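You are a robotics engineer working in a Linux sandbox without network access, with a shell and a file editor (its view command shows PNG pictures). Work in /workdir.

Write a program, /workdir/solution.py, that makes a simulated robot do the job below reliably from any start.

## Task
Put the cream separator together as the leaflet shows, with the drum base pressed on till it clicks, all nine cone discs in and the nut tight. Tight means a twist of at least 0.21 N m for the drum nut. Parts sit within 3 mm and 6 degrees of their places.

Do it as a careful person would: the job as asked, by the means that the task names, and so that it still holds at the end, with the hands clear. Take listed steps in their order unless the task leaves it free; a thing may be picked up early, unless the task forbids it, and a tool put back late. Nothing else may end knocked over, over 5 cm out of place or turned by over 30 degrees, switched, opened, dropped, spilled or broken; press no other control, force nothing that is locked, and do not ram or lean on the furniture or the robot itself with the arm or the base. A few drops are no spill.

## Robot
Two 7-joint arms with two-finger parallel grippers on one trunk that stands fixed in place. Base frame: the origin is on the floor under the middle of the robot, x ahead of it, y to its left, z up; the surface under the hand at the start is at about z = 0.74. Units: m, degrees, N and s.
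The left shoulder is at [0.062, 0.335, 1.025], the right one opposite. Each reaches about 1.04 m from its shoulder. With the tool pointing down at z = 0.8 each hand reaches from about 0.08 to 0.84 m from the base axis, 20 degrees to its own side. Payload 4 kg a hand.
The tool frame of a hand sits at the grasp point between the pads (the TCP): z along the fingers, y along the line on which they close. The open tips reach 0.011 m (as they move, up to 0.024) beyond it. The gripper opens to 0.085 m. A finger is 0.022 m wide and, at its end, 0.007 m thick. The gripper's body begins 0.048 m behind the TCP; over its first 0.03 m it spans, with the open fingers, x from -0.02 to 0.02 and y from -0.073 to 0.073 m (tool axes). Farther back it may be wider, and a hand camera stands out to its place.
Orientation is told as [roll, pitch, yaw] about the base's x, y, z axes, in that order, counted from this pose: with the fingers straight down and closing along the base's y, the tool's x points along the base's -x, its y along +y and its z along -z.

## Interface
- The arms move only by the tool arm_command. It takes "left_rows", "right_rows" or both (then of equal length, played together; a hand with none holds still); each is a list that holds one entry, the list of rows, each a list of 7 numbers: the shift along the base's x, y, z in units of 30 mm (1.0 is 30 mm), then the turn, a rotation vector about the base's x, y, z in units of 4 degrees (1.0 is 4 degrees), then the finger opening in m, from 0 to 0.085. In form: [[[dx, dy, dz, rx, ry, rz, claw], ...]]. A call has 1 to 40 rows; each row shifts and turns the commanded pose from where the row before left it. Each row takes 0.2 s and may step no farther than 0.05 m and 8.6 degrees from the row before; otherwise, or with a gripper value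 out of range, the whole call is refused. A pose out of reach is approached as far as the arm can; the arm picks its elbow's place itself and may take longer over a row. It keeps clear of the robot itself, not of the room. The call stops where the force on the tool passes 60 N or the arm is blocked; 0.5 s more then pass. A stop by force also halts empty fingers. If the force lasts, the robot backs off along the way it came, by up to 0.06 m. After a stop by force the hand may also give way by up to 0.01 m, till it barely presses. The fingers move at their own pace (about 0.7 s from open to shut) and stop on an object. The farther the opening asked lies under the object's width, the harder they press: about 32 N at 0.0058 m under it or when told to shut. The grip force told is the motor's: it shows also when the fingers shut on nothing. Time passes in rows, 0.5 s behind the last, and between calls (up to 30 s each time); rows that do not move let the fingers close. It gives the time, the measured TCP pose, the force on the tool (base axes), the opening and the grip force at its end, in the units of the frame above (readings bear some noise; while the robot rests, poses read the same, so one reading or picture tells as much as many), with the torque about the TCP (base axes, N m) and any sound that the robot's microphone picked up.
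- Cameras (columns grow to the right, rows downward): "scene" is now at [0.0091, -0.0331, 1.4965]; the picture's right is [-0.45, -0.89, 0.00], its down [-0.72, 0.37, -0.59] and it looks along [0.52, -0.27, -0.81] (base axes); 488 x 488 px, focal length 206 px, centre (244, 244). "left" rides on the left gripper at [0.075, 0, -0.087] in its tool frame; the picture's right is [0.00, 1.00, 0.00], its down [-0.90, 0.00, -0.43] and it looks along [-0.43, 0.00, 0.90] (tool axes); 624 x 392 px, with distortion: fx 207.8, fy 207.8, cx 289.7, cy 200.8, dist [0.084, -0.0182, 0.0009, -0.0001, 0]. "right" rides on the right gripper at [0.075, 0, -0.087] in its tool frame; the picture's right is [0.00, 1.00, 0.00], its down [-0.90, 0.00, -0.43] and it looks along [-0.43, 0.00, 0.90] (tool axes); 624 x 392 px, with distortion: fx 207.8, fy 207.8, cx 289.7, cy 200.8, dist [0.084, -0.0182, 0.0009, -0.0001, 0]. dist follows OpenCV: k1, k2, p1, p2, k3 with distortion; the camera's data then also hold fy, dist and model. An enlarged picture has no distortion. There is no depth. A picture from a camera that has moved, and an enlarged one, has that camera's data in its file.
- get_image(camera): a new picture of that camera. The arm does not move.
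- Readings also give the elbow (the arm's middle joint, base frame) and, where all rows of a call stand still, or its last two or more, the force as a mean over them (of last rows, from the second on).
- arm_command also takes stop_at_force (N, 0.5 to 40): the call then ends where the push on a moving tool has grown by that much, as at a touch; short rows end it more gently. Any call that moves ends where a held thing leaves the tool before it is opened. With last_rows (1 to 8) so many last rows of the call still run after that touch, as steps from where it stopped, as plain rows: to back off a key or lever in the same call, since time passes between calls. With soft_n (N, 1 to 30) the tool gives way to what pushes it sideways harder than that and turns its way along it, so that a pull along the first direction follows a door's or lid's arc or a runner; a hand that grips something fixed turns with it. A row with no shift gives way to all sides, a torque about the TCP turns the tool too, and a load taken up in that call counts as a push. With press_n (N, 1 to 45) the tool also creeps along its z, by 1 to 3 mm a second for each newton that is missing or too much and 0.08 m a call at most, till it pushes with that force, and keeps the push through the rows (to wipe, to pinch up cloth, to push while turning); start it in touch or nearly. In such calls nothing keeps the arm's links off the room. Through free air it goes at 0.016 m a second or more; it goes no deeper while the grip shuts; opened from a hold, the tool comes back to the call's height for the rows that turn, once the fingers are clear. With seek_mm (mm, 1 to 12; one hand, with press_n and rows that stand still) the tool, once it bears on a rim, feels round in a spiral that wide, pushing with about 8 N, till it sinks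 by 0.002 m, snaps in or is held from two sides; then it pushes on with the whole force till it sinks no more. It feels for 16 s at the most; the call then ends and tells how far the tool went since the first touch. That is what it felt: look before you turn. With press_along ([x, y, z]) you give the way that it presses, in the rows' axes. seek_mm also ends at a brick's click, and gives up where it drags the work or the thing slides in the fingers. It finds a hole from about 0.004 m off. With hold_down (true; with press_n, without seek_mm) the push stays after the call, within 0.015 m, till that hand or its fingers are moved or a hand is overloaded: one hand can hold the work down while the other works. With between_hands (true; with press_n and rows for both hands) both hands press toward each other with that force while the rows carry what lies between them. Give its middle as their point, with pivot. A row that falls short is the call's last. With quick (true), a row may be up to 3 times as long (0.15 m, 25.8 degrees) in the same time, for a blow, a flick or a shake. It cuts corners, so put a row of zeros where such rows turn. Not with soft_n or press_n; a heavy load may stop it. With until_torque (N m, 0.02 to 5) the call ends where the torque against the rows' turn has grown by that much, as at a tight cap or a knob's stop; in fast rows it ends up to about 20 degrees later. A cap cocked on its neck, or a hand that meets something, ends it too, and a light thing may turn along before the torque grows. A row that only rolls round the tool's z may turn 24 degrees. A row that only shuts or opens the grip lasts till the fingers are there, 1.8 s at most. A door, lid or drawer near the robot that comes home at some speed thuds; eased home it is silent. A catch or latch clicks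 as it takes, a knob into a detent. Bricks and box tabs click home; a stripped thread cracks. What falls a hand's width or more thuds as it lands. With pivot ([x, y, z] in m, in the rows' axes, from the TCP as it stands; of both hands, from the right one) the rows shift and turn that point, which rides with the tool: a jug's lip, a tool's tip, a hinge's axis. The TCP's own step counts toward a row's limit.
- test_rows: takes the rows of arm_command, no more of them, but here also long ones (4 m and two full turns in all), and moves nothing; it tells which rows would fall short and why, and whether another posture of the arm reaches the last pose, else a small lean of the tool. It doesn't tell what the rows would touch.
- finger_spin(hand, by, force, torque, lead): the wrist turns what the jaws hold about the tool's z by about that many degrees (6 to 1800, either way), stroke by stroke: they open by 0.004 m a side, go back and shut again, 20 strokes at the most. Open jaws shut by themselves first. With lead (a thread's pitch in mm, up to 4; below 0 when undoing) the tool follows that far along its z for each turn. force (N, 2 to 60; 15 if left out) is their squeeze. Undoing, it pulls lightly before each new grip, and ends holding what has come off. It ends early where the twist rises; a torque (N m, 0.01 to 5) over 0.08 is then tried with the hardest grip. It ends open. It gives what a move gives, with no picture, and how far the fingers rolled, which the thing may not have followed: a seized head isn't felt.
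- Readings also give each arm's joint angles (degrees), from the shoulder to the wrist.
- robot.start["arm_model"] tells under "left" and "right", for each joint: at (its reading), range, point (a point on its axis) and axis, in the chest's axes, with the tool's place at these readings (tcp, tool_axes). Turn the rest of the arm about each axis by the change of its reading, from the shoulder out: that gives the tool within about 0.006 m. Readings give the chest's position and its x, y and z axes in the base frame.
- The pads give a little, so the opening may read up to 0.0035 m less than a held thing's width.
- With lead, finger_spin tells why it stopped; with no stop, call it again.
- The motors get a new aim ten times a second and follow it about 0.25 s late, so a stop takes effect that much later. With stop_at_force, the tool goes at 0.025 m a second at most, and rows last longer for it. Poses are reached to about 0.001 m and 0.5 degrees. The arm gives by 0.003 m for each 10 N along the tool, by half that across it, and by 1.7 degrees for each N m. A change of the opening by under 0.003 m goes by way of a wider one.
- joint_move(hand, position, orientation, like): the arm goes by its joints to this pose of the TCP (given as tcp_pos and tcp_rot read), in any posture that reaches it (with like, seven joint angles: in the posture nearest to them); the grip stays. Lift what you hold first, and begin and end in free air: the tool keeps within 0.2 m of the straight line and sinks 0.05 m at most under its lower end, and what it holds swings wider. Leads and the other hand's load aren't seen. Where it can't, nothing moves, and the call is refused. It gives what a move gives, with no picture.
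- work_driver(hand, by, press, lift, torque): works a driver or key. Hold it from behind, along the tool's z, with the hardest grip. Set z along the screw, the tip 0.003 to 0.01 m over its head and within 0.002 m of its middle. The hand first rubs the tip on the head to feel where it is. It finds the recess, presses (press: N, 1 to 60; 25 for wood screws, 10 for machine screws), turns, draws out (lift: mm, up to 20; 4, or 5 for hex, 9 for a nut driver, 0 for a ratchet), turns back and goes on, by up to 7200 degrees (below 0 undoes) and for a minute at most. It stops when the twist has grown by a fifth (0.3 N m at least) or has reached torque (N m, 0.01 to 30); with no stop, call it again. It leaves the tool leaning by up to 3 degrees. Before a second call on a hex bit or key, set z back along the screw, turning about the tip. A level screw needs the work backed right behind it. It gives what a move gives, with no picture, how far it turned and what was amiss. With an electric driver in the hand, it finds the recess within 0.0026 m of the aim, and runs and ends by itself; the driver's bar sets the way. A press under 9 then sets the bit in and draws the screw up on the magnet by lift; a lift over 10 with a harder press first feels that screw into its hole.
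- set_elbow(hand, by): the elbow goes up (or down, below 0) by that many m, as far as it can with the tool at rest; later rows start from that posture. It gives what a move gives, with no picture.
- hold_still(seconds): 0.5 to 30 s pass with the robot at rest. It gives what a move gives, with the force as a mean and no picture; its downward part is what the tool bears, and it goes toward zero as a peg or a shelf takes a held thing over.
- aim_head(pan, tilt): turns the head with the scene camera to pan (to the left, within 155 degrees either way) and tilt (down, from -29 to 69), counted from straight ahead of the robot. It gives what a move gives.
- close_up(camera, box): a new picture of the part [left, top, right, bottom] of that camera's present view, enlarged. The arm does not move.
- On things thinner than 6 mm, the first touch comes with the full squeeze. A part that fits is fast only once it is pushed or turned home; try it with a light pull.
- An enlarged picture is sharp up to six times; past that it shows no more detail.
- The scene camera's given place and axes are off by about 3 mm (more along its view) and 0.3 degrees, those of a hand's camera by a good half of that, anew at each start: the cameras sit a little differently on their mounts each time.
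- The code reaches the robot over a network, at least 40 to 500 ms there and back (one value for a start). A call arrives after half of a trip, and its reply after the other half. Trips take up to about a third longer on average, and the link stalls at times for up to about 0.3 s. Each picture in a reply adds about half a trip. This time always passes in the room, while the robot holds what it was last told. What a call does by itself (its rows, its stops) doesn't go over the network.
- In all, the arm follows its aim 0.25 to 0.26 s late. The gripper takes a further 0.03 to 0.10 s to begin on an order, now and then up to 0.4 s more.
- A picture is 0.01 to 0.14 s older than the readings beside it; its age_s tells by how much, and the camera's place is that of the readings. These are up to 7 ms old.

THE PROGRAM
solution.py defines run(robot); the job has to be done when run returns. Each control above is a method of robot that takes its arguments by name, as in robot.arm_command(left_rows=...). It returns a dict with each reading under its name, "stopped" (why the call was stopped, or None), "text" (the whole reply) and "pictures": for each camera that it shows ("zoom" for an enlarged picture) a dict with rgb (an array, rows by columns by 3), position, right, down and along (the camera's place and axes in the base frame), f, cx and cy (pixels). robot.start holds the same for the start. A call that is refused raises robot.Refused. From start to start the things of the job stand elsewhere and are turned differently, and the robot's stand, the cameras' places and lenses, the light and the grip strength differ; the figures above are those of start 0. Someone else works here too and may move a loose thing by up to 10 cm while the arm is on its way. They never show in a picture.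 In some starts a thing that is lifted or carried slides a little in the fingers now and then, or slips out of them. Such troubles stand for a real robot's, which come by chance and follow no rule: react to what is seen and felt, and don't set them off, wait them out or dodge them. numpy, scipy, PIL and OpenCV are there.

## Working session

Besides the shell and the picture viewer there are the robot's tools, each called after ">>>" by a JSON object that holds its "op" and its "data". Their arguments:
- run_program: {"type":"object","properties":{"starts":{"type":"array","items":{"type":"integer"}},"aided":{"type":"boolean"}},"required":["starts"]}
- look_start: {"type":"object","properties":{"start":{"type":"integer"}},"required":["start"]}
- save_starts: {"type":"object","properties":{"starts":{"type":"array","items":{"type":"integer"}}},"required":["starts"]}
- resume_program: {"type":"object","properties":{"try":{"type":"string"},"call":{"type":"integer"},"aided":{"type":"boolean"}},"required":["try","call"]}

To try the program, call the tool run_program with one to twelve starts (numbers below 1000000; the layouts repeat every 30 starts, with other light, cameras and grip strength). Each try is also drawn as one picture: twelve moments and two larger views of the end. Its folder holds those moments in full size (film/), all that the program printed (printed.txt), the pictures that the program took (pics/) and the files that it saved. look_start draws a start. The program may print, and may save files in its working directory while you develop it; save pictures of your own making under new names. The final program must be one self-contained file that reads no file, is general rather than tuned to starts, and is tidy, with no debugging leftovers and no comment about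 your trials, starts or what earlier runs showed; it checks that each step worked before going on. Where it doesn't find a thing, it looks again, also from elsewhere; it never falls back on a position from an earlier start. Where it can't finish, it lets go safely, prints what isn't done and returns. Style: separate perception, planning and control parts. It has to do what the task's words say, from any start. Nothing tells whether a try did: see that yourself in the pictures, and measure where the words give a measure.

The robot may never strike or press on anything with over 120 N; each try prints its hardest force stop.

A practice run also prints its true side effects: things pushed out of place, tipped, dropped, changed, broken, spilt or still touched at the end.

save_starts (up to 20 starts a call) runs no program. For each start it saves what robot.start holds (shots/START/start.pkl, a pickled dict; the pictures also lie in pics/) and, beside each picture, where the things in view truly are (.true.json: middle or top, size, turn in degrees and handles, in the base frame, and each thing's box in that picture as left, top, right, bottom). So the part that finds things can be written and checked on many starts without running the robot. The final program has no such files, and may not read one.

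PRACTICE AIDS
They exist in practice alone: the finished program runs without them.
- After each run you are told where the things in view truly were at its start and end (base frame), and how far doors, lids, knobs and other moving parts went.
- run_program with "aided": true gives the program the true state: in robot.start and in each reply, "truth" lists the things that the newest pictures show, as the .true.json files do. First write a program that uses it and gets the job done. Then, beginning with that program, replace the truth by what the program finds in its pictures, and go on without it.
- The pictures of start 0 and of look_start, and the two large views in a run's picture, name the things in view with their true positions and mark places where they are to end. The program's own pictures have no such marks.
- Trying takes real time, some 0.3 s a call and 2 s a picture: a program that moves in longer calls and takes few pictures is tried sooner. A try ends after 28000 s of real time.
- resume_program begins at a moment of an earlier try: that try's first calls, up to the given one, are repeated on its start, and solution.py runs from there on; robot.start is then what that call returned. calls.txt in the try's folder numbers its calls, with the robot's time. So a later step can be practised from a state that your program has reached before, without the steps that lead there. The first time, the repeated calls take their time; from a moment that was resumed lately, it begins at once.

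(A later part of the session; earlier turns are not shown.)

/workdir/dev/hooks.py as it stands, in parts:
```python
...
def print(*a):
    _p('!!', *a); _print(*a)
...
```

```bash
cd /workdir/dev; cat src/50_control.py; sed -n 1,230p src/60_job.py
```

```text
# ======================================================================================================
# Control
# ======================================================================================================


class Setback(Exception):
    """A step did not work; it may be tried again. `lost_at` is where the part went missing, if it did."""

    def __init__(self, message, lost_at=None):
        super().__init__(message)
        self.lost_at = lost_at


class Link:
    """The robot and its newest readings."""

    def __init__(self, robot):
        self.robot, self.readings = robot, robot.start
        self.sounds = []

    def call(self, control, **arguments):
        try:
            reply = getattr(self.robot, control)(**arguments)
        except self.robot.Refused as refusal:
            raise Setback(f'{control} was refused: {refusal}') from refusal
        if 'left_tcp_pos' in reply:
            self.readings = reply
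        self.sounds += [line for line in reply['text'].splitlines() if line.startswith('heard')]
        return reply

    def wide_picture(self, camera):
        pictures = self.robot.start['pictures']
        return pictures[camera] if camera in pictures else self.call('get_image', camera=camera)['pictures'][camera]

    def close_up(self, camera, box):
        return self.call('close_up', camera=camera, box=[int(edge) for edge in box])['pictures']['zoom']


class Arm:
    """One arm with its gripper and camera. `load` is what it holds, placed in the hand's frame."""

    ROWS_A_CALL = 40

    def __init__(self, link, side):
        self.link, self.side = link, side
        self.sign = 1 if side == 'left' else -1
        start = link.robot.start
        shoulder = start['chest position'] + np.array(start['arm_model'][side]['point'][1]) @ start['chest axes']
        self.reach = Reach(1000 * shoulder)
        self.lens = link.wide_picture(side)
        self.camera = Camera(self.lens)
        self.mount = self.pose.inverse @ told_pose(self.lens)
        self.aim = self.pose  # the pose that the hand scatters about
        self.opening = WIDE_OPEN
        self.load, self.load_width = None, 0.0
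        self.swung = False  # whether the hand is turned on its side for a handover

    def reading(self, name):
        return np.array(self.link.readings[f'{self.side}_{name}'], float)

    @property
    def pose(self):
        return Pose(1000 * self.reading('tcp_pos'), turned(*self.reading('tcp_rot')))

    @property
    def width(self):
        return 1000 * float(self.reading('gripper_width'))

    @property
    def load_pose(self):
        return self.pose @ self.load.pose

    @property
    def points(self):
        return hand_points(max(self.width, self.opening), self.load)

    @property
    def body(self):
        return hand_body(self.pose, self.width) + ([Thing(self.load.shape, self.load_pose)] if self.load else [])

    def turn_to(self, goal):
        """By how much the hand has to yaw to come to the goal."""
        return self.reach.winding(goal) - self.reach.winding(self.pose, -self.sign * self.reading('joint angles')[6])

    def command(self, steps, **options):
        rows = [[*map(float, step / (30, 30, 30, 4, 4, 4)), float(self.opening) / 1000] for step in steps]
        reply = self.link.call('arm_command', **{f'{self.side}_rows': [rows]}, **options)
        self.check_load(reply)
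        return reply['stopped']

    def play(self, poses, **options):
        """Takes the hand through the poses, one a row. Returns why it stopped early, if it did."""
        for first in range(0, len(poses), self.ROWS_A_CALL):
            way = [self.aim, *poses[first:first + self.ROWS_A_CALL]]
            try:
                stopped = self.command([before.step_to(after) for before, after in zip(way, way[1:])], **options)
            finally:
                miss = way[-1].step_to(self.pose)
                self.aim = way[-1].stepped(0.35 * miss) if np.linalg.norm(miss) < 2.8 else self.pose
            if stopped or np.linalg.norm(miss[:3]) > 12 or np.linalg.norm(miss[3:]) > 4:
                self.aim = self.pose
                return stopped or 'out of reach'
        return None

    def press(self, force, drag=(0, 0, 0)):
        """Presses straight down with this force, and drags the hand along meanwhile."""
        try:
            self.command([np.r_[drag, 0, 0, 0] / 8] * 8, press_n=force, press_along=[0, 0, -1])
        finally:
            self.aim = self.pose

    def check_load(self, reply):
        if self.load and ('left the tool' in (reply['stopped'] or '') or self.width < self.load_width - 3):
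            lost, self.load = Thing(self.load.shape, self.load_pose), None
            raise Setback(f'the {lost.shape.name} left the fingers', lost.middle)

    @staticmethod
    def leg(start, end, turn=0.0, stride=42.0):
        """Row poses for a straight move that starts and ends softly, with a rest behind it."""
        swing = abs(turn) + np.linalg.norm(start.step_to(Pose(R=turned(yaw=-turn) @ end.R))[3:])
        count = int(1.5 * max(np.linalg.norm(end.p - start.p) / stride, swing / 8.2)) + 1
        shares = np.arange(1, count + 1) / count
        return [*sweep(start, end, turn, shares ** 2 * (3 - 2 * shares)), end]

    def go(self, poses):
        """A move through free air."""
        stopped = self.play(poses)
        if stopped:
            self.reach.shunned.append(poses[-1])
            raise Setback(f'the {self.side} arm did not get there: {stopped}')

    def glide(self, goal, stride=25.0):
        self.go(self.leg(self.aim, goal, stride=stride))

    def raise_elbow(self):
        """Keeps the arm in the posture that the plans count on, high over everything."""
        sag = (self.reach.shoulder + self.reach.joints(self.pose)[0] - 1000 * self.reading('elbow'))[2]
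        if sag > 15:
            self.check_load(self.link.call('set_elbow', hand=self.side, by=float(sag / 1000)))
            self.aim = self.pose

    def travel(self, goal, obstacles):
        """Goes to the goal: up, across and down."""
        if not self.load:
            self.raise_elbow()
        legs = plan_route(self.reach, self.aim, goal, self.turn_to(goal), self.points, obstacles, bool(self.load))
        if legs is None:
            raise Setback(f'the {self.side} arm has no clear way')
        strides = [20.0] + [42.0] * (len(legs) - 2) + [25.0]
        self.go([pose for leg, stride in zip(legs, strides) if leg[2] or np.linalg.norm(leg[0].step_to(leg[1])) > 0.1
                 for pose in self.leg(*leg, stride)] or [goal])
        if not self.load:
            self.raise_elbow()

    def swing_to(self, goal, obstacles):
        """Goes to the goal's place upright, and turns on its side there."""
        self.travel(goal.aligned(UP), obstacles)
        self.swung = True
        self.glide(goal)

    def swing_back(self):
        if self.swung:
            if not self.load:
                self.play(self.leg(self.aim, self.aim.raised(WITHDRAWN), stride=15.0))
            self.glide(self.aim.aligned(UP))
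            self.swung = False

    def settle(self, goal, within=0.5):
        """Creeps to the goal in short moves, which are the most exact."""
        for _ in range(3):
            miss = self.pose.step_to(goal)
            if np.linalg.norm(miss[:2]) < within and abs(miss[2]) < 1.5 and np.linalg.norm(miss[3:]) < 0.8:
                return
            if self.play(self.leg(self.aim, goal, stride=6.0)):
                return

    def feel(self, goal, force, stride=4.0):
        """Moves straight to the goal, unless the hand meets something. Returns whether it did."""
        step = self.pose.step_to(goal)
        count = int(max(np.linalg.norm(step[:3]) / stride, np.linalg.norm(step[3:]) / 2)) + 1
        return bool(self.play(sweep(self.aim, goal, 0, np.arange(1, count + 1) / count), stop_at_force=force))

    def set_fingers(self, opening):
        self.opening = float(np.clip(opening, 0, WIDE_OPEN))
        self.command([np.zeros(6)])

    def let_go(self, opening):
        self.load = None
        self.set_fingers(opening)

    def spin(self, angle, torque, pitch):
        """Screws what stands between the fingers. Returns whether the twist rose.

        The fingers end open, unless they hold what has come off.
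        """
        self.load = None
        lead = pitch if angle > 0 else -pitch
        reply = self.link.call('finger_spin', hand=self.side, by=angle, torque=torque, lead=lead)
        self.aim, self.opening = self.pose, self.width
        return 'rose to the torque' in (reply['stopped'] or '')

    def view(self, box):
        view = View(self.link.close_up(self.side, box), self.camera)
        view.hiders = [Thing(fingers(round(self.width)), self.pose)]
        return view

    def look(self, points):
        """An enlarged picture that holds these points."""
        local = (self.pose @ self.mount).inverse @ points
        lens = self.lens
        matrix = np.array([[lens['f'], 0, lens['cx']], [0, lens['fy'], lens['cy']], [0, 0, 1]])
        local[:, 2] = np.maximum(local[:, 2], 0.5 * np.linalg.norm(local[:, :2], axis=1))
        pixels = cv2.projectPoints(local, np.zeros(3), np.zeros(3), matrix, np.array(lens['dist'], float))[0][:, 0]
        size = np.array(lens['rgb'].shape[1::-1])
        middle, half = (pixels.min(0) + pixels.max(0)) / 2, np.ptp(pixels, axis=0) / 2 + 3
        half = size * np.clip((half / size).max(), 1 / 12, 0.45)
        middle = np.clip(middle, half, size - half)
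        return self.view([*(middle - half), *(middle + half)])


# ======================================================================================================
# The job
# ======================================================================================================

SURVEY = (('left', 500, 230), ('right', 530, -40), ('right', 530, -330), ('right', 530, -650))
SURVEY_HEIGHT = 1160.0
WIDE_BOX = (100, 0, 480, 236)
NUT_PITCH, NUT_TORQUE = 1.5, 0.33
MOST_MISSES = 2  # after which a part is put down and taken anew
SEATED = (2.2, 1.8, 3.0, 4.0)  # the most misfit of a part that sits right


def padded(thing, margin):
    """Points that enclose the thing with a margin."""
    points = thing.skin()
    return points + margin * unit(points - thing.middle)


def misfit(shape, pose, goal):
    """How far a part's pose is off the nearest of the goal's: across, over it, in tilt and in heading."""
    wanted = goal.poses[np.argmin(angle_between(goal.poses.R[..., 0], pose.R[:, 0]))]
    shift = pose @ shape.ball[0] - wanted @ shape.ball[0]
    turn = angle_between(wanted.R[:, 0], pose.R[:, 0]) if shape in HEADINGS else 0.0
    return np.array([np.hypot(*shift[:2]), abs(shift[2]), angle_between(wanted.axis, pose.axis), turn])


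class Worker:
    """Gets about with one arm at a time, while the other waits aside, and keeps track of the bench."""

    def __init__(self, robot):
        self.link = Link(robot)
        self.arms = {side: Arm(self.link, side) for side in ('right', 'left')}
        self.arm = self.arms['left']
        self.bench = Bench()
        self.random = np.random.default_rng(0)
        self.lost_at = None  # where the next part has to be looked for

    def persist(self, step, tries=12):
        """Runs the step till it works, getting clear after each setback."""
        for tries_left in range(tries)[::-1]:
            try:
                return step()
            except Setback as setback:
                print(f'Setback: {setback}.')
                self.note(setback)
                if not tries_left:
                    raise
                try:
                    self.get_clear()
                except Setback as further:
                    self.note(further)

    def note(self, setback):
        if setback.lost_at is not None:
            self.lost_at = setback.lost_at

    # ---- getting about

    def other(self, arm):
        return next(other for other in self.arms.values() if other is not arm)

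    def get_clear(self):
        for arm in self.arms.values():
            if not arm.load and arm.width < WIDE_OPEN - 4 and (arm is self.arm or arm.swung):
                arm.set_fingers(arm.width + 4)
        self.use(next((arm for arm in self.arms.values() if arm.load), self.arm))
        self.arm.swing_back()
        self.rise()

    def rise(self):
        """Lifts the hand, and its load, straight up out of whatever stands round it."""
        arm = self.arm
        near = [thing for thing in self.bench.loose + self.bench.stack
                if np.linalg.norm((thing.middle - arm.pose.p)[:2]) < thing.radius + 60]
        height = max(top_of(near + [self.bench.table]), TABLE_HEIGHT + 45) + 20 - (arm.pose @ arm.points)[:, 2].min()
        if height > 0:
            arm.glide(arm.aim.shifted(height * UP), stride=15.0)

    def obstacles(self, arm):
        return self.bench.obstacles() + self.other(arm).body

    def travel(self, goal):
        self.arm.travel(goal, self.obstacles(self.arm))

    def park(self, arm):
        aside = yawed(130 * arm.sign, (290, 660 * arm.sign, 1150))
        if np.linalg.norm(arm.pose.p - aside.p) > 30:
            arm.swing_back()
            arm.travel(aside, self.obstacles(arm))

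    def use(self, arm):
        """Makes this the working arm."""
        self.park(self.other(arm))
        self.arm = arm

    # ---- looking

    def go_to_see(self, point, sight, earlier=()):
        """Brings a hand to where the sight from its camera ends at the point."""
        for arm in (self.arm, self.other(self.arm))[:1 if self.arm.load else 2]:
            points = hand_points(arm.width if arm.load else WIDE_OPEN, arm.load)
            hand = plan_view(arm.reach, arm.mount.p, point, sight, points, self.bench, arm.pose, earlier)
            if hand:
                self.use(arm)
                if not arm.load:
                    arm.opening = WIDE_OPEN
                self.travel(hand)
                return hand
        raise Setback('there is no place to look from')

    def views_round(self, points, distance, sights=(TO_LEFT, AHEAD, TO_RIGHT)):
        """Views of the points, each from another side."""
        hands = []
        for sight in sights:
            hands.append(self.go_to_see(points.mean(0), sight * distance, hands))
            yield self.arm.look(points)

    def survey(self):
        """Wide views of the whole table, from a little elsewhere each time."""
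        shift = self.random.uniform(-50, 50, 3) * bool(self.bench.mats)
        views = []
        for side, x, y in SURVEY:
            self.use(self.arms[side])
            self.arm.opening = WIDE_OPEN
            self.travel(yawed(90 * self.arm.sign + shift[2], (x + shift[0], y + shift[1], SURVEY_HEIGHT)))
            views.append(self.arm.view(WIDE_BOX))
        return views

    def take_stock(self, views, sightings=(), doubted=()):
        """Brings what is known of the loose parts up to date with these wide views."""
        bench = self.bench
        wanted = [*bench.to_mount] + [HOUSING, SOCKET] * (not bench.stack)
        bench.loose = [thing for thing in bench.loose if still_there(views, thing, bench.hiders)]
        for thing in bench.loose:
            wanted.remove(thing.shape)
        sightings = [*sightings]
        for view, shape in product(views, dict.fromkeys(wanted)):
            level = TABLE_HEIGHT + RAISED.get(shape, 4.0)
            sightings += search(view, shape, level, 12 if shape is DISC else 5, bench.hiders)
        for thing in pick_out(sightings, wanted, [*bench.stack[:1], *bench.loose, *doubted]):
            if thing.shape in ORDER:
                bench.add_loose(thing)
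            else:
                (bench.stack if thing.shape is HOUSING else bench.fixtures).append(thing)

    def look_for(self, shape, views, centre, radius):
        """Searches view after view for a part that may lie in any way round the centre. Returns it, or None."""
        bench, doubted = self.bench, []
        for view in views:
            known, spots = list(bench.loose), bench.spots(centre, radius, 3.0)
            spots = spots[view.sees(spots + 10 * UP, bench.hiders[len(bench.stack):])]
            for thing in known + bench.stack[:1] + doubted:
                spots = spots[np.linalg.norm((spots - thing.middle)[:, :2], axis=1) > 0.5 * thing.radius]
            self.take_stock([view], search_tumbled(view, shape, spots, bench.hiders), doubted)
            for sighted in [thing for thing in bench.waiting(shape) if thing not in known]:
                close = list(self.views_round(padded(sighted, 30), 160 + 1.5 * sighted.radius, (TO_LEFT, TO_RIGHT)))
                bench.loose.remove(sighted)
                spots = bench.spots(sighted.middle, 20.0, 2.0)
                part = make_out(close, shape, spots, bench.hiders + bench.loose, [sighted.pose])
                if part:
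                    bench.add_loose(part)
                    return part
                doubted.append(sighted)
        return None

    def locate_leaflet(self):
        wide = self.link.wide_picture('scene')
        self.link.call('aim_head', pan=-13, tilt=40)
        middle, half = np.array([wide['cx'], wide['cy']]), 0.55 * wide['f']
        picture = self.link.close_up('scene', [*(middle - half), *(middle + half)])
        leaflet = find_leaflet(View(picture, Camera(wide)))
        if leaflet is None:
            raise Setback('the leaflet is not to be seen')
        self.bench.fixtures = [leaflet]

    def calibrate(self, thing, level):
        """Looks from three sides at a thing on a known level, which gives its place and the camera's."""
        arm, views = self.arm, list(self.views_round(padded(thing, 14), 160 + thing.radius))
        guess = Thing(thing.shape, Pose((*thing.pose.p[:2], level)))
        thing.pose = fit(views, guess, Slack(5, 0.01, 0.01), tries=120).pose
        thing.pose = with_heading(views, thing).pose
        if arm is not self.arm or not calibrate(views, thing, arm.camera):
            raise Setback(f'the views of the {thing.shape.name} do not agree')

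    def get_ready(self):
        bench = self.bench
        bench.stack, bench.loose = [], []
        views = self.survey()
        self.locate_leaflet()
        bench.mats = find_mats(views)
        self.take_stock(views)
        discs = [part for part in bench.loose if part.shape is DISC and part.pose.p[2] > TABLE_HEIGHT + 16]
        if not (bench.stack and discs):
            raise Setback('the separator base or the discs are not to be seen')
        self.calibrate(bench.stack[0], TABLE_HEIGHT)
        self.use(self.arms['left'])
        self.calibrate(min(discs, key=lambda disc: np.linalg.norm(disc.pose.p - self.arm.reach.shoulder)),
                       TABLE_HEIGHT + RAISED[DISC])

    def follow_stack(self, views, member, slack=Slack(1.0, 0.3, 0.1, 0.3)):
        """Moves the stack to where the views show this member of it, if they do. Returns the fit."""
        found = fit(views, member, slack, [thing for thing in self.bench.stack if thing is not member])
        if found.good:
            self.bench.move_stack(member, found.pose)
        return found

    def sight_stack(self, view):
        """Moves the stack to where the view shows one of its wide rims. Returns whether it shows one."""
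        bench = self.bench
        for member in (thing for thing in bench.stack[::-1] if thing.radius > 55):
            before, level = member.pose, member.pose.p[2]
            for guess in round_guesses(view, member.shape, Sheet.under(view, level), level, 3):
                found = fit([view], Thing(member.shape, Pose(guess.p, before.R)), Slack(4, 0.5, 0.1, 0.1))
                if found.good and found.match > 0.65:
                    bench.move_stack(member, Pose(found.pose.p, before.R))
                    return True
        return False

    def relocate_stack(self):
        """Finds the separator again, and sees which parts are still on it."""
        bench, housing = self.bench, self.bench.stack[0]
        wide_views = self.views_round(housing.middle + round_points(190, 0, 12), 430, (AHEAD, TO_LEFT, TO_RIGHT))
        if not any(self.sight_stack(view) for view in wide_views):
            raise Setback('the separator is not to be seen')
        views = list(self.views_round(np.concatenate([padded(thing, 14) for thing in bench.stack]), 290))
        bench.move_stack(housing, with_heading(views, housing).pose)
        self.follow_stack(views, housing, Slack(1.5, 0.3, 0.1, 3))
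        while bench.stack[1:] and not self.follow_stack(views, bench.stack[-1]).good:
            self.lost_at = bench.stack.pop().middle
```

```bash
cd /workdir/dev; sed -n 231,700p src/60_job.py
```

```text
class Fitter(Worker):
    """Takes parts and sets them down."""

    def __init__(self, robot):
        super().__init__(robot)
        self.origin = None  # the pose in which the load was found
        self.misses = 0  # how often the load has failed to go in

    # ---- finding a part

    def known(self, shape):
        """The part of this shape to go for: one that lies on the stack, else the nearest of the least tried."""
        def rank(part):
            distance = np.linalg.norm(part.pose.p - self.bench.stack[0].pose.p)
            return not self.bench.over_stack(part.middle), part.attempts, distance

        return min(self.bench.waiting(shape), key=rank, default=None)

    def find(self, shape):
        part = None
        if self.lost_at is not None:
            place, self.lost_at = np.r_[self.lost_at[:2], TABLE_HEIGHT], None
            views = self.views_round(place + round_points(180, 0, 12), 380, (AHEAD, TO_LEFT, TO_RIGHT))
            part = self.look_for(shape, views, place, 170.0)
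        part = (part or self.known(shape)
                or self.look_for(shape, self.survey(), np.array([500.0, -200.0]), np.array([350.0, 750.0])))
        if part is None:
            raise Setback(f'the {shape.name} is not to be seen', self.bench.stack[0].middle)
        part.attempts += 1
        return part

    def measure(self, part):
        """Measures a loose part from where the hand is."""
        view = self.arm.look(padded(part, 16))
        found = fit([view], part, Slack(4, 4, 3), self.bench.standing(part, *self.bench.fixtures), tries=100)
        self.bench.loose.remove(part)
        place, part.pose = part.middle, found.pose
        if not (found.good and own_colour(view, part) > 0.4 and faces_so([view], part, if_hidden=True)):
            raise Setback(f'the {part.shape.name} is not where it was', place)
        self.bench.add_loose(part)

    # ---- taking it

    def choose_grip(self, part, goal, to_pass_on):
        best = None
        for arm in (self.arm, self.other(self.arm)):
            extra = 0.0 if arm is self.arm else 1.0
            if to_pass_on:
                plan = plan_rescue(arm.reach, self.other(arm).reach, part, goal, self.bench, arm.pose)
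            else:
                plan = plan_grip(arm.reach, part, goal, self.bench, arm.pose, best[0] - extra if best else np.inf)
            if plan and (best is None or plan[0] + extra < best[0]):
                best = plan[0] + extra, arm, plan[1]
        return best and best[1:]

    def line_up(self, part, goal, to_pass_on=False):
        """Brings a hand over the part and measures it. Returns a grip that will do for the goal, or None."""
        for looks in range(3):
            choice = self.choose_grip(part, goal, to_pass_on)
            if choice is None:
                return None
            arm, grip = choice
            over = (part.pose @ grip.hand).shifted(HOVER * UP)
            if looks and arm is self.arm and np.abs(arm.pose.step_to(over)).max() < 22:
                break
            self.use(arm)
            arm.opening = max(grip.opening, 70.0)
            self.travel(over)
            self.measure(part)
        return grip

    def grasp(self, arm, part, grip, way):
        """Comes in against this way and shuts the fingers on the part."""
        hand = part.pose @ grip.hand
        arm.opening = grip.opening
        arm.glide(hand.shifted((HOVER - 15) * way))
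        arm.reach.shunned.append(hand)
        if arm.feel(hand.shifted(4 * grip.grounded * way), 5.0, stride=5.0) and (arm.pose.p - hand.p) @ way > 5:
            raise Setback(f'the hand met something near the {part.shape.name}')
        if grip.grounded:
            arm.settle(hand.shifted(4 * way))
            arm.feel(hand.shifted(-5 * way), 2.5, stride=1.5)
        arm.set_fingers(grip.width - 8)
        if abs(arm.width - grip.width) > 3:
            arm.set_fingers(grip.opening)
            raise Setback(f'the fingers missed the {part.shape.name}')
        arm.reach.shunned.clear()
        arm.load, arm.load_width = Thing(part.shape, arm.pose.inverse @ part.pose), arm.width

    def take(self, part, grip):
        self.grasp(self.arm, part, grip, UP)
        self.origin, self.misses = part.pose, 0
        self.bench.loose.remove(part)

    def fetch(self, part, goal):
        """Gets the part into a hand that can bring it to the goal."""
        grip = self.line_up(part, goal)
        if grip is None:
            self.go_to_see(part.middle, (150 + part.radius) * AHEAD)
            self.measure(part)
            grip = self.line_up(part, goal)
        if grip:
            self.take(part, grip)
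        elif not (self.lay_elsewhere(part, goal) or self.turn_over(part, goal)):
            if part.pose.tilt > 8 or self.bench.over_stack(part.middle):
                self.shove(part)
            raise Setback(f'no grip would take the {part.shape.name}')

    def lay_elsewhere(self, part, goal):
        """Lays the part where a grip gets it on to the goal, and takes it from there. Returns whether it could."""
        bench = self.bench.without(part)
        if not any(free_way_in(part, grip, bench) > 1.5 for arm in self.arms.values()
                   for _, grip in ranked(arm.reach, part, grips(part), bench, arm.pose)):
            return False
        for near, most_cost in product((part.middle, bench.stack[0].middle), (3.0, 6.0)):
            for pose in free_places(part, at_rest(part), bench, near):
                rest, moved = resting_place(part.shape, pose, bench), Thing(part.shape, pose)
                onward = (plan_grip(arm.reach, moved, goal, bench, arm.pose, most_cost) for arm in self.arms.values())
                grip = any(onward) and self.line_up(part, rest)
                if grip:
                    self.take(part, grip)
                    self.take_anew(self.put_down(rest), goal)
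                    return True
        return False

    def take_anew(self, part, goal):
        grip = self.line_up(part, goal)
        if grip is None:
            raise Setback(f'no grip gets the {part.shape.name} to its seat')
        self.take(part, grip)

    def turn_over(self, part, goal):
        """Takes a fallen part with one hand and passes it to the other. Returns whether it could."""
        places = free_places(part, at_rest(part), self.bench, self.bench.stack[0].middle)
        for onward in [goal] + [resting_place(part.shape, pose, self.bench) for pose in places[:1]]:
            grip = part.shape in BELTS and self.line_up(part, onward, to_pass_on=True)
            if grip:
                self.take(part, grip)
                self.misses = MOST_MISSES
                self.pass_on(onward)
                self.misses = 0
                if onward is not goal:
                    self.take_anew(self.put_down(onward), goal)
                return True
        return False

    def touch(self, part, planner):
        """Sets shut fingers on the part as the planner says. Returns the way that they are to go on."""
        for arm in (self.arm, self.other(self.arm)):
            plan = planner(arm.reach)
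            if plan:
                self.use(arm)
                hand, way = plan
                arm.opening = 0.0
                self.travel(hand.shifted((top_of([part, *self.bench.stack]) + 20 - top_of([part])) * UP))
                arm.feel(hand.shifted(6 * UP), 4.0, stride=5.0)
                if not arm.feel(hand.shifted(-8 * UP), 2.5, stride=1.5):
                    self.bench.loose.remove(part)
                    raise Setback(f'the fingers did not feel the {part.shape.name}', part.middle)
                return way
        raise Setback(f'the {part.shape.name} is out of reach')

    def shove(self, part):
        """Pushes a part away from what it leans on."""
        way = self.touch(part, lambda reach: plan_shove(reach, part, self.bench))
        self.bench.loose.remove(part)
        self.lost_at = part.middle
        self.arm.feel(self.arm.aim.shifted(way), 8.0, stride=2.0)

    def pass_on(self, goal):
        giver, taker = self.arm, self.other(self.arm)
        self.rise()
        self.measure_load()
        plan = plan_handover(giver.reach, taker.reach, giver.load, giver.width, goal, self.bench)
        if plan is None:
            raise Setback(f'the {giver.load.shape.name} cannot be passed on')
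        pose, grip = plan
        taker.opening = max(grip.opening, 70.0)
        giver.swing_to(self.hand_for(pose), self.obstacles(giver))
        taker.swing_to((pose @ grip.hand).raised(WITHDRAWN), self.obstacles(taker))
        taker.glide((pose @ grip.hand).raised(HOVER))
        part = Thing(giver.load.shape, giver.load_pose)
        found = fit([taker.look(padded(part, 16))], part, Slack(3, 3, 4), giver.body[:2], tries=200)
        if not found.good:
            raise Setback(f'the {part.shape.name} is not to be seen in the other hand')
        part.pose = found.pose
        self.grasp(taker, part, grip, (part.pose @ grip.hand).axis)
        giver.let_go(giver.width + 10)
        self.use(taker)
        taker.swing_back()

    # ---- setting it down

    def hand_for(self, pose, height=0.0):
        return pose.shifted(height * UP) @ self.arm.load.pose.inverse

    def choose_pose(self, goal):
        arm = self.arm
        plan = plan_setting(arm.reach, goal, arm.load, arm.width + 8, self.bench, arm.pose)
        if plan is None:
            raise Setback(f'the {arm.load.shape.name} cannot be brought there')
        return goal.poses[plan[1]]

    def measure_load(self, also=()):
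        """Measures the load in the fingers. Returns the view, which holds these things too, or None."""
        arm = self.arm
        held = Thing(arm.load.shape, arm.load_pose)
        view = arm.look(np.concatenate([padded(thing, 8) for thing in (held, *also)]))
        grasp = arm.pose.raised(4 - tip_reach(arm.width)).p
        found = None
        for slack in (Slack(1, 1.5, 2, 2), Slack(4, 5, 9, 6)):
            other = fit([view], held, slack, self.bench.stack, grasp, 120)
            found = other if found is None or other.match > found.match + 0.05 else found
            if found.match > 0.85:
                break
        if not found.good:
            return None
        arm.load.pose = arm.pose.inverse @ found.pose
        view.hiders.append(Thing(held.shape, found.pose))
        return view

    def release_height(self, pose):
        height = lowest_release(self.hand_for(pose), (self.arm.width, self.loosened()), self.bench)
        if height is None:
            raise Setback(f'the hand has no room to let go of the {self.arm.load.shape.name}')
        return height

    def loosened(self):
        """The opening at which the load is let go."""
        return self.arm.width + (4 if self.arm.load.shape is RING else 9)

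    def lower(self, pose, goal, height):
        """Lowers the load to this height over the pose, giving way where it rubs. Returns whether it got there.

        At no height it has to be felt to bear on something.
        """
        arm = self.arm
        if not arm.feel(self.hand_for(pose, max(goal.entry + 4, height)), 4.0, stride=5.0):
            arm.settle(self.hand_for(pose, max(goal.entry + 4, height)), within=0.7)
        for force in (4.0, 6.0, 8.0):
            over = arm.load_pose.p[2] - pose.p[2] - height
            if not arm.feel(arm.aim.shifted(-(over + 6 * (height == 0)) * UP), force, stride=2.5):
                return height > 0
            if arm.load_pose.p[2] - pose.p[2] < height + 1.5:
                return True
        return False

    def release(self):
        """Opens the fingers and draws them out. Returns the part where it was let go."""
        arm = self.arm
        part = Thing(arm.load.shape, arm.load_pose)
        arm.let_go(self.loosened())
        self.bench.loose.append(part)
        self.lost_at = part.middle if self.bench.over_stack(part.middle) else None
        self.rise()
        return part

    def put_down(self, goal):
        self.travel(self.hand_for(self.choose_pose(goal), goal.staging))
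        self.measure_load()
        pose = self.choose_pose(goal)
        self.arm.glide(self.hand_for(pose, goal.staging), stride=8.0)
        self.lower(pose, goal, self.release_height(pose))
        return self.release()

    def put_back(self):
        """Puts the load where it was taken from or, if it lay amiss there, on a free place."""
        arm, bench, part = self.arm, self.bench, Thing(self.arm.load.shape, self.origin)
        amiss = clearance(part.skin(), bench.stack) < 5 or angle_between(at_rest(part)[2], part.pose.R[2]) > 10
        elsewhere = (pose for attitude in (at_rest(part), part.pose.R)
                     for pose in free_places(part, attitude, bench, arm.pose.p))
        for pose in chain([] if amiss else [part.pose], elsewhere, [part.pose]):
            goal = resting_place(part.shape, pose, bench)
            if plan_setting(arm.reach, goal, arm.load, self.loosened(), bench, arm.pose):
                return self.put_down(goal)
        raise Setback(f'there is no place for the {part.shape.name}')


class Job(Fitter):
    """Builds up the separator."""

    def __init__(self, robot):
        super().__init__(robot)
        self.fastened = False  # whether the part in work has clicked or got tight

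    # ---- bringing a part into its seat

    def stage(self, goal):
        """Carries the load over its seat and measures both. Returns the pose that the load is to take.

        Where the load hides the seat, the hand goes aside for a look only once it has missed.
        """
        arm, guide = self.arm, goal.base
        self.travel(self.hand_for(self.choose_pose(goal), goal.staging))
        view = self.measure_load([guide])
        found = view and self.follow_stack([view], guide)
        if view and not found.good and (found.seen > 0.15 or self.misses > 1):
            self.go_to_see(guide.middle, (190 + guide.radius) * BESIDE)
            view = arm.look(padded(guide, 14))
            view.hiders.append(Thing(arm.load.shape, arm.load_pose))
            if not self.follow_stack([view], guide).good:
                self.put_back()
                self.relocate_stack()
                raise Setback('the separator was not as it had been')
            self.travel(self.hand_for(self.choose_pose(goal), goal.staging))
            view = self.measure_load()
        if view is None:
            raise Setback(f'the {arm.load.shape.name} does not sit in the fingers as it should')
        pose = self.choose_pose(goal)
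        arm.glide(self.hand_for(pose, goal.staging), stride=8.0)
        return pose

    def insert(self, goal):
        """Takes the load into its seat or, where the hand has no room for that, as near as it can, and lets go."""
        arm, shape = self.arm, self.arm.load.shape
        pose = self.stage(goal)
        height = 11.0 if shape is NUT else self.release_height(pose)
        self.link.sounds.clear()
        self.fastened = False
        if not self.lower(pose, goal, height) and not (shape is DRUM and arm.load_pose.p[2] < pose.p[2] + 8):
            raise Setback(f'the {shape.name} does not go in')
        if shape is NUT:
            arm.feel(arm.aim.shifted(-4 * UP), 4.0, stride=2.0)
            return self.screw_down(goal)
        if shape is DRUM:
            self.press_home()
        elif self.measure_load():
            if shape is RING:
                arm.settle(self.hand_for(pose, height))
            if (misfit(shape, arm.load_pose.shifted(-height * UP), goal) > (2.5, 3.0, 4.0, 4.0)).any():
                raise Setback(f'the {shape.name} has shifted in the fingers')
        return self.release()

    def press_home(self):
        for force in (0.0, 12.0, 18.0):
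            if force:
                self.arm.press(force)
            if any('snap' in sound or 'click' in sound for sound in self.link.sounds):
                self.fastened = True
                return
        raise Setback('the drum base does not click')

    def screw_down(self, goal):
        """Turns the nut down till the twist rises. Returns it as it then stands."""
        arm = self.arm
        nut, grip_height = Thing(NUT, arm.load_pose), arm.load.pose.p[2]
        self.bench.loose.append(nut)
        self.lost_at = nut.middle
        for _ in range(5):
            self.fastened = arm.spin(1200, NUT_TORQUE, NUT_PITCH)
            nut.pose = fit([arm.look(padded(nut, 14))], nut, Slack(0.7, 4, 1.5), self.bench.stack, tries=100).pose
            if self.fastened:
                break
            arm.glide(arm.aim.shifted((nut.pose.p[2] - grip_height - arm.pose.p[2]) * UP), stride=4.0)
        self.rise()
        return nut

    def unscrew(self):
        """Backs the nut in the fingers off its thread."""
        arm, nut, width = self.arm, self.arm.load, self.arm.width
        for _ in range(5):
            arm.spin(-1200, 2 * NUT_TORQUE, NUT_PITCH)
            if arm.width < width + 5:
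                arm.set_fingers(width - 8)
                arm.load = nut
                return
        raise Setback('the drum nut does not come off', arm.pose.p)

    def nudge(self, part, goal):
        """Coaxes a part that hangs over its seat, where the fingers cannot take it, down into it."""
        drag = self.touch(part, lambda reach: plan_nudge(reach, part, goal.poses[0]))
        self.arm.press(3.0, drag)
        self.rise()

    # ---- checking it

    def locate_on_stack(self, shape, goal):
        """The part as it lies in or near its seat, looked at from more sides where it does not seem right."""
        arm, seat = self.arm, Thing(shape, goal.poses[0])
        arm.set_fingers(WIDE_OPEN)
        near = np.linalg.norm(arm.pose.p - seat.middle) < 170
        views, best = [], None
        for view in chain([arm.look(padded(seat, 12))] if near else [],
                          self.views_round(padded(seat, 22), 170 + seat.radius, (AHEAD, TO_LEFT, TO_RIGHT))):
            views.append(view)
            best = fit(views, seat, Slack(1.2, 2.5, 2.5), self.bench.stack, tries=120)
            part = Thing(shape, best.pose)
            if best.good and (misfit(shape, part.pose, goal) < SEATED).all() and faces_so(views, part, if_hidden=False):
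                return part
        for height in (0, 10, 25, goal.entry):
            guess = Thing(shape, seat.pose.shifted(height * UP))
            other = fit(views, guess, Slack(4, 7, 9, 8), self.bench.stack, tries=200)
            best = other if other.match > best.match else best
        best = fit(views, with_heading(views, Thing(shape, best.pose)), Slack(1, 1, 1), self.bench.stack)
        sunk = (best.pose @ shape.ball[0] - seat.middle)[2] < -2
        if best.match > 0.7 and best.good and not sunk:
            return Thing(shape, best.pose)
        around = np.concatenate([padded(thing, 40) for thing in (seat, self.bench.stack[0])])
        views = list(self.views_round(around[around[:, 2] > seat.middle[2] - 40], 250))
        return make_out(views, shape, self.bench.spots_on_stack(), self.bench.stack, [best.pose] * (not sunk))

    def confirm(self, shape, goal):
        """Adds the part to the stack if it sits right. Where it lies amiss on the stack, it counts as loose."""
        bench = self.bench
        part = self.locate_on_stack(shape, goal)
        bench.loose = [thing for thing in bench.loose if not bench.over_stack(thing.middle)]
        self.lost_at = None if part else goal.base.middle
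        if part and shape is DISC and bench.to_mount.count(DISC) > 1 + len(bench.waiting(DISC)):
            lower = part.pose.shifted(-DISC_PITCH * UP)
            if (misfit(shape, lower, goal) < (2.2, 1.2, 2.0, 1.0)).all():  # a missing disc was nested in this one
                bench.stack.append(Thing(shape, lower.upright()))
                goal = seat_for(shape, bench)
        if part and (misfit(shape, part.pose, goal) < SEATED).all() and (self.fastened or shape not in (DRUM, NUT)):
            bench.stack.append(Thing(shape, part.pose.upright()))
            self.fastened = False
            return True
        if part:
            bench.loose.append(part)
        return False

    def mount(self):
        """Puts the next part on."""
        shape = self.bench.to_mount[0]
        goal = seat_for(shape, self.bench)
        if self.lost_at is not None and self.bench.over_stack(self.lost_at) and self.confirm(shape, goal):
            return
        if self.arm.load and self.misses >= MOST_MISSES:
            self.put_back()
            if self.confirm(shape, goal):
                return
            self.lost_at = None
        part = None if self.arm.load else self.find(shape)
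        if part and shape in (RING, DISC) and (misfit(shape, part.pose, goal)[:2] < (20, 18)).all():
            self.nudge(part, goal)
        else:
            if part:
                self.fetch(part, goal)
                if shape is NUT and (misfit(shape, self.origin, goal)[:2] < (4, 14)).all():
                    self.unscrew()
            self.misses += 1
            self.insert(goal)
        if not self.confirm(shape, goal):
            raise Setback(f'the {shape.name} does not sit right')

    def give_up(self):
        """Lets go of any load where that does no harm, and takes the hand away."""
        with suppress(Setback):
            self.get_clear()
        if self.arm.load:
            with suppress(Setback):
                self.persist(self.put_back, tries=2)
        with suppress(Setback):
            self.park(self.arm)


def run(robot):
    job = Job(robot)
    try:
        job.persist(job.get_ready)
        while job.bench.to_mount:
            job.persist(job.mount)
        job.persist(lambda: job.park(job.arm))
    except Setback:
        job.give_up()
    left = [shape.name for shape in job.bench.to_mount]
    print(f'Not done: {", ".join(left)}.' if left else 'The separator is put together.')
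```

```bash
cd /workdir/runs/022_start12; ls; head -c 2500 printed.txt; cat /workdir/dev/fl.sh; cat /workdir/dev/dbg.py; cat /workdir/dev/mv.py
```

```text
calls.txt
film
film.png
fits.pkl
log.txt
pics
printed.txt
solution.py
state0031.pkl
state0038.pkl
state0051.pkl
state0099.pkl
state0117.pkl
state0125.pkl
state0162.pkl
state0173.pkl
state0204.pkl
state0240.pkl
state0249.pkl
view0004.pkl
view0007.pkl
view0009.pkl
view0011.pkl
view0013.pkl
view0015.pkl
view0017.pkl
view0021.pkl
view0025.pkl
view0027.pkl
view0031.pkl
view0033.pkl
view0040.pkl
view0042.pkl
view0044.pkl
view0046.pkl
view0048.pkl
view0050.pkl
view0053.pkl
view0055.pkl
view0057.pkl
view0059.pkl
view0061.pkl
view0063.pkl
view0066.pkl
view0068.pkl
view0070.pkl
view0075.pkl
view0081.pkl
view0091.pkl
view0099.pkl
view0101.pkl
view0106.pkl
view0111.pkl
view0117.pkl
view0119.pkl
view0127.pkl
view0129.pkl
view0131.pkl
view0133.pkl
view0136.pkl
view0139.pkl
view0141.pkl
view0143.pkl
view0145.pkl
view0147.pkl
view0149.pkl
view0154.pkl
view0164.pkl
view0175.pkl
view0186.pkl
view0190.pkl
view0192.pkl
view0194.pkl
view0196.pkl
view0199.pkl
view0206.pkl
view0208.pkl
view0210.pkl
view0213.pkl
view0215.pkl
view0217.pkl
view0219.pkl
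view0221.pkl
view0223.pkl
view0226.pkl
view0228.pkl
view0233.pkl
view0242.pkl
view0248.pkl
Setback: the drum base left the fingers.
Setback: the left arm did not get there: out of reach.
Setback: the cone disc left the fingers.
Setback: the cone disc does not go in.
Setback: the cone disc does not go in.
Setback: the fingers did not feel the cone disc.
Setback: the cone disc does not go in.
Setback: the cone disc has shifted in the fingers.
Setback: the cone disc left the fingers.
GAVE UP cone disc Setback('the cone disc left the fingers')
FAILED Setback('the cone disc left the fingers')
#!/bin/bash
# fl.sh run fromline toline [width]
sed -n "$2,$3p" /workdir/runs/$1/log.txt | grep -v 'fit bear_out\|still_there\|to_see>\|fit make_out\|fit locate\|set_fingers.*w85\|rise>\|>park>' | sed -E 's/ +/ /g; s/\[ /[/g; s/ q \[[^]]*\]//; s/>command//; s/\{.stop_at_force.: /{/; s/stopped in row//; s/\((left|right) hand\)//; s/step \[[^]]*\]//' | cut -c1-${4:-140}
from tools import *
exec(open('/workdir/dev/hooks.py').read().split('def _where')[0].replace("_LOG = open('log.txt', 'w'); ",""))
def lv(run,n,cam=None):
    pic,c=pickle.load(open(f'/workdir/runs/{run}/view{n:04d}.pkl','rb')); return View(pic,cam or _dec(c))
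def lc(run,n): return _dec(pickle.load(open(f'/workdir/runs/{run}/view{n:04d}.pkl','rb'))[1])
def lf(run): return pickle.load(open(f'/workdir/runs/{run}/fits.pkl','rb'))
def show(run,sel,out,crop=420,cols=4):
    ims=[]
    for f in lf(run):
        if f['views'][0] in sel and len(f['views'])==1:
            v=lv(run,f['views'][0]); v.camera=_dec(f['cams'][0]); v.hiders=_dec(f['hiders'][0]); g=_dec(f['guess']); g.pose=_dec(f['pose'])
            im=overlay(v,[g],crop=crop,others=_dec(f['others'])); cv2.putText(im,f"{f['views'][0]} {g.shape.name}",(4,16),0,.5,(0,255,255),1); ims.append(im)
    while len(ims)%cols: ims.append(ims[0]*0)
    cv2.imwrite(out,np.vstack([np.hstack(ims[i:i+cols]) for i in range(0,len(ims),cols)]))
dec=_dec
def ls(run,k=-1):
    f=sorted(glob.glob(f'/workdir/runs/{run}/state*.pkl'))[k] if isinstance(k,int) else f'/workdir/runs/{run}/state{k}.pkl'
    n,tag,st=pickle.load(open(f,'rb')); st=dec(st)
    for a in st['arms'].values(): a['reach'].__dict__.setdefault('shunned',[])
    return st
from dbg import *
def mv(run,ns,out='/workdir/v/a.png',w=470,cols=3,things=None):
    ims=[]
    for n in ns:
        v=lv(run,n); im=overlay(v,things or [],s=1); im=cv2.resize(im,(w,int(w*im.shape[0]/im.shape[1])),interpolation=cv2.INTER_AREA); cv2.putText(im,str(n),(4,16),0,.5,(0,255,255),1); ims.append(im)
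    h=max(i.shape[0] for i in ims); ims=[cv2.copyMakeBorder(i,0,h-i.shape[0],0,0,0) for i in ims]
    while len(ims)%cols: ims.append(ims[0]*0)
    cv2.imwrite(out,np.vstack([np.hstack(ims[i:i+cols]) for i in range(0,len(ims),cols)]))
if __name__=='__main__':
    run=sys.argv[1]; a,b=map(int,sys.argv[2:4]); ns=[int(f[-8:-4]) for f in sorted(glob.glob(f'/workdir/runs/{run}/view*.pkl'))]
    mv(run,[n for n in ns if a<=n<=b])
```

```bash
cd /workdir; ls shots | head -40; python3 - <<'E'
import json,glob
for s in range(20):
    for f in sorted(glob.glob(f'/workdir/shots/{s}/pics/*scene*.true.json'))[:1]:
        d=json.load(open(f))
        t=d if isinstance(d,list) else d.get('things',d)
        for x in t:
            if 'separator base' in json.dumps(x) and 'name' in x and x['name'].startswith('separator'):
                print(s,{k:v for k,v in x.items() if k!='box'})
E
```

```text
0
1
10
11
12
13
14
15
16
17
18
19
2
3
4
5
6
7
8
9
0 {'name': 'separator base', 'centre': [0.488, -0.28, 0.794], 'size': [0.134, 0.136, 0.109], 'yaw': -85.0, 'tilt': 0, 'foot_top_z': [0.74, 0.849]}
1 {'name': 'separator base', 'centre': [0.513, -0.141, 0.794], 'size': [0.134, 0.136, 0.109], 'yaw': -92.0, 'tilt': 0, 'foot_top_z': [0.74, 0.849]}
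2 {'name': 'separator base', 'centre': [0.405, -0.282, 0.794], 'size': [0.134, 0.136, 0.109], 'yaw': -88.0, 'tilt': 0, 'foot_top_z': [0.74, 0.849]}
3 {'name': 'separator base', 'centre': [0.608, -0.281, 0.794], 'size': [0.134, 0.136, 0.109], 'yaw': -90.0, 'tilt': 0, 'foot_top_z': [0.74, 0.849]}
4 {'name': 'separator base', 'centre': [0.552, -0.232, 0.794], 'size': [0.134, 0.136, 0.109], 'yaw': -90.0, 'tilt': 0, 'foot_top_z': [0.74, 0.849]}
5 {'name': 'separator base', 'centre': [0.52, -0.232, 0.794], 'size': [0.134, 0.136, 0.109], 'yaw': -91.0, 'tilt': 0, 'foot_top_z': [0.74, 0.849]}
6 {'name': 'separator base', 'centre': [0.598, -0.127, 0.794], 'size': [0.134, 0.136, 0.109], 'yaw': -88.0, 'tilt': 0, 'foot_top_z': [0.74, 0.849]}
7 {'name': 'separator base', 'centre': [0.502, -0.224, 0.794], 'size': [0.134, 0.136, 0.109], 'yaw': -90.0, 'tilt': 0, 'foot_top_z': [0.74, 0.849]}
8 {'name': 'separator base', 'centre': [0.582, -0.231, 0.794], 'size': [0.134, 0.136, 0.109], 'yaw': -88.0, 'tilt': 0, 'foot_top_z': [0.74, 0.849]}
9 {'name': 'separator base', 'centre': [0.559, -0.08, 0.794], 'size': [0.134, 0.136, 0.109], 'yaw': -92.0, 'tilt': 0, 'foot_top_z': [0.74, 0.849]}
10 {'name': 'separator base', 'centre': [0.564, -0.125, 0.794], 'size': [0.134, 0.136, 0.109], 'yaw': -93.0, 'tilt': 0, 'foot_top_z': [0.74, 0.849]}
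11 {'name': 'separator base', 'centre': [0.569, -0.285, 0.794], 'size': [0.134, 0.136, 0.109], 'yaw': -97.0, 'tilt': 0, 'foot_top_z': [0.74, 0.849]}
12 {'name': 'separator base', 'centre': [0.414, -0.177, 0.794], 'size': [0.134, 0.136, 0.109], 'yaw': 6.0, 'tilt': 0, 'foot_top_z': [0.74, 0.849]}
13 {'name': 'separator base', 'centre': [0.489, -0.082, 0.794], 'size': [0.134, 0.136, 0.109], 'yaw': -98.0, 'tilt': 0, 'foot_top_z': [0.74, 0.849]}
14 {'name': 'separator base', 'centre': [0.458, -0.28, 0.794], 'size': [0.134, 0.136, 0.109], 'yaw': -92.0, 'tilt': 0, 'foot_top_z': [0.74, 0.849]}
15 {'name': 'separator base', 'centre': [0.467, -0.292, 0.794], 'size': [0.134, 0.136, 0.109], 'yaw': -90.0, 'tilt': 0, 'foot_top_z': [0.74, 0.849]}
16 {'name': 'separator base', 'centre': [0.552, -0.182, 0.794], 'size': [0.134, 0.136, 0.109], 'yaw': -90.0, 'tilt': 0, 'foot_top_z': [0.74, 0.849]}
17 {'name': 'separator base', 'centre': [0.506, -0.071, 0.794], 'size': [0.134, 0.136, 0.109], 'yaw': -91.0, 'tilt': 0, 'foot_top_z': [0.74, 0.849]}
18 {'name': 'separator base', 'centre': [0.497, -0.275, 0.794], 'size': [0.134, 0.136, 0.109], 'yaw': -87.0, 'tilt': 0, 'foot_top_z': [0.74, 0.849]}
19 {'name': 'separator base', 'centre': [0.502, -0.132, 0.794], 'size': [0.134, 0.136, 0.109], 'yaw': -90.0, 'tilt': 0, 'foot_top_z': [0.74, 0.849]}
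```

```bash
cd /workdir/dev; python3 mv.py 022_start12 20 33; grep -n "separator base" /workdir/runs/022_start12/log.txt | head -20 | cut -c1-220; cat /workdir/shots/12/pics/*scene*.true.json | python3 -c "
import json,sys
d=json.load(sys.stdin)
for x in (d if isinstance(d,list) else d.get('things')): print({k:v for k,v in x.items() if k!='box'})" | head -40
```

```text
14:   fit calibrate [15, 17, 21] separator base (415.3,-177.6,740.0 t0.0 h0.1) step [-0.3 -0.5  0.   0.   0.   0.1] m0.46 s0.59
15:   fit calibrate [15] separator base (414.2,-177.2,743.2 t0.2 h-97.8) step [-1.1  0.4  3.2 -0.1 -0.1 -1.8] m0.88 s0.56
16:   fit calibrate [17] separator base (413.3,-175.7,742.8 t0.2 h-93.4) step [-2.   2.   2.8 -0.1  0.1  2.5] m0.81 s0.59
17:   fit calibrate [21] separator base (414.6,-175.8,742.5 t0.1 h-95.9) step [-0.7  1.9  2.5  0.  -0.1  0. ] m0.96 s0.47
18:   fit calibrate [15] separator base (414.3,-175.9,740.0 t0.0 h-92.3) step [ 0.1 -0.  -0.  -0.  -0.   1.8] m0.89 s0.56
19:   fit calibrate [17] separator base (414.1,-176.0,740.0 t0.1 h-93.2) step [-0.  -0.1 -0.  -0.1  0.   0.9] m0.80 s0.59
20:   fit calibrate [21] separator base (414.2,-176.0,739.9 t0.1 h-94.1) step [-0.  -0.1 -0.1 -0.1  0.   0. ] m0.94 s0.47
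21:   fit calibrate [15] separator base (414.2,-175.9,740.0 t0.0 h-92.2) step [ 0.1 -0.  -0.  -0.  -0.   0.6] m0.89 s0.56
22:   fit calibrate [17] separator base (414.2,-175.9,740.0 t0.1 h-93.1) step [-0.  -0.1 -0.  -0.1  0.  -0.3] m0.81 s0.59
23:   fit calibrate [21] separator base (414.1,-176.0,740.0 t0.1 h-92.8) step [-0.  -0.1 -0.  -0.1  0.   0. ] m0.95 s0.47
136:   fit follow_stack [91] separator base (414.1,-176.4,740.1 t0.0 h-92.7) step [-0.1 -0.5  0.1 -0.   0.   0. ] m0.69 s0.46
{'name': 'separator base', 'centre': [0.414, -0.177, 0.794], 'size': [0.134, 0.136, 0.109], 'yaw': 6.0, 'tilt': 0, 'foot_top_z': [0.74, 0.849]}
{'name': 'sealing ring', 'centre': [0.364, 0.225, 0.759], 'size': [0.07, 0.07, 0.004], 'yaw': -90.0, 'tilt': 0, 'foot_top_z': [0.757, 0.76]}
{'name': 'cone disc', 'centre': [0.449, 0.225, 0.771], 'size': [0.058, 0.058, 0.013], 'yaw': -90.0, 'tilt': 0, 'foot_top_z': [0.765, 0.778]}
{'name': 'cone disc', 'centre': [0.449, 0.137, 0.771], 'size': [0.058, 0.058, 0.013], 'yaw': -90.0, 'tilt': 0, 'foot_top_z': [0.765, 0.778]}
{'name': 'cone disc', 'centre': [0.449, 0.049, 0.771], 'size': [0.058, 0.058, 0.013], 'yaw': -90.0, 'tilt': 0, 'foot_top_z': [0.765, 0.778]}
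{'name': 'cone disc', 'centre': [0.535, 0.225, 0.771], 'size': [0.058, 0.058, 0.013], 'yaw': -90.0, 'tilt': 0, 'foot_top_z': [0.765, 0.778]}
{'name': 'cone disc', 'centre': [0.535, 0.137, 0.771], 'size': [0.058, 0.058, 0.013], 'yaw': -90.0, 'tilt': 0, 'foot_top_z': [0.765, 0.778]}
{'name': 'cone disc', 'centre': [0.535, 0.049, 0.771], 'size': [0.058, 0.058, 0.013], 'yaw': -90.0, 'tilt': 0, 'foot_top_z': [0.765, 0.778]}
{'name': 'cone disc', 'centre': [0.62, 0.225, 0.771], 'size': [0.058, 0.058, 0.013], 'yaw': -90.0, 'tilt': 0, 'foot_top_z': [0.765, 0.778]}
{'name': 'cone disc', 'centre': [0.62, 0.137, 0.771], 'size': [0.058, 0.058, 0.013], 'yaw': -90.0, 'tilt': 0, 'foot_top_z': [0.765, 0.778]}
{'name': 'cone disc', 'centre': [0.62, 0.049, 0.771], 'size': [0.058, 0.058, 0.013], 'yaw': -90.0, 'tilt': 0, 'foot_top_z': [0.765, 0.778]}
{'name': 'top disc', 'centre': [0.62, -0.039, 0.779], 'size': [0.058, 0.058, 0.028], 'yaw': -90.0, 'tilt': 0, 'foot_top_z': [0.765, 0.792]}
{'name': 'drum hood', 'centre': [0.344, 0.076, 0.785], 'size': [0.069, 0.069, 0.073], 'yaw': 140.0, 'tilt': 0, 'foot_top_z': [0.748, 0.821]}
{'name': 'milk spout', 'centre': [0.381, -0.39, 0.764], 'size': [0.111, 0.158, 0.032], 'yaw': -3.0, 'tilt': 0, 'foot_top_z': [0.748, 0.78]}
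{'name': 'cream spout', 'centre': [0.351, -0.597, 0.764], 'size': [0.111, 0.158, 0.032], 'yaw': 72.0, 'tilt': 0, 'foot_top_z': [0.748, 0.78]}
{'name': 'float chamber', 'centre': [0.655, -0.631, 0.765], 'size': [0.111, 0.111, 0.036], 'yaw': -122.0, 'tilt': 8, 'foot_top_z': [0.736, 0.794]}
```

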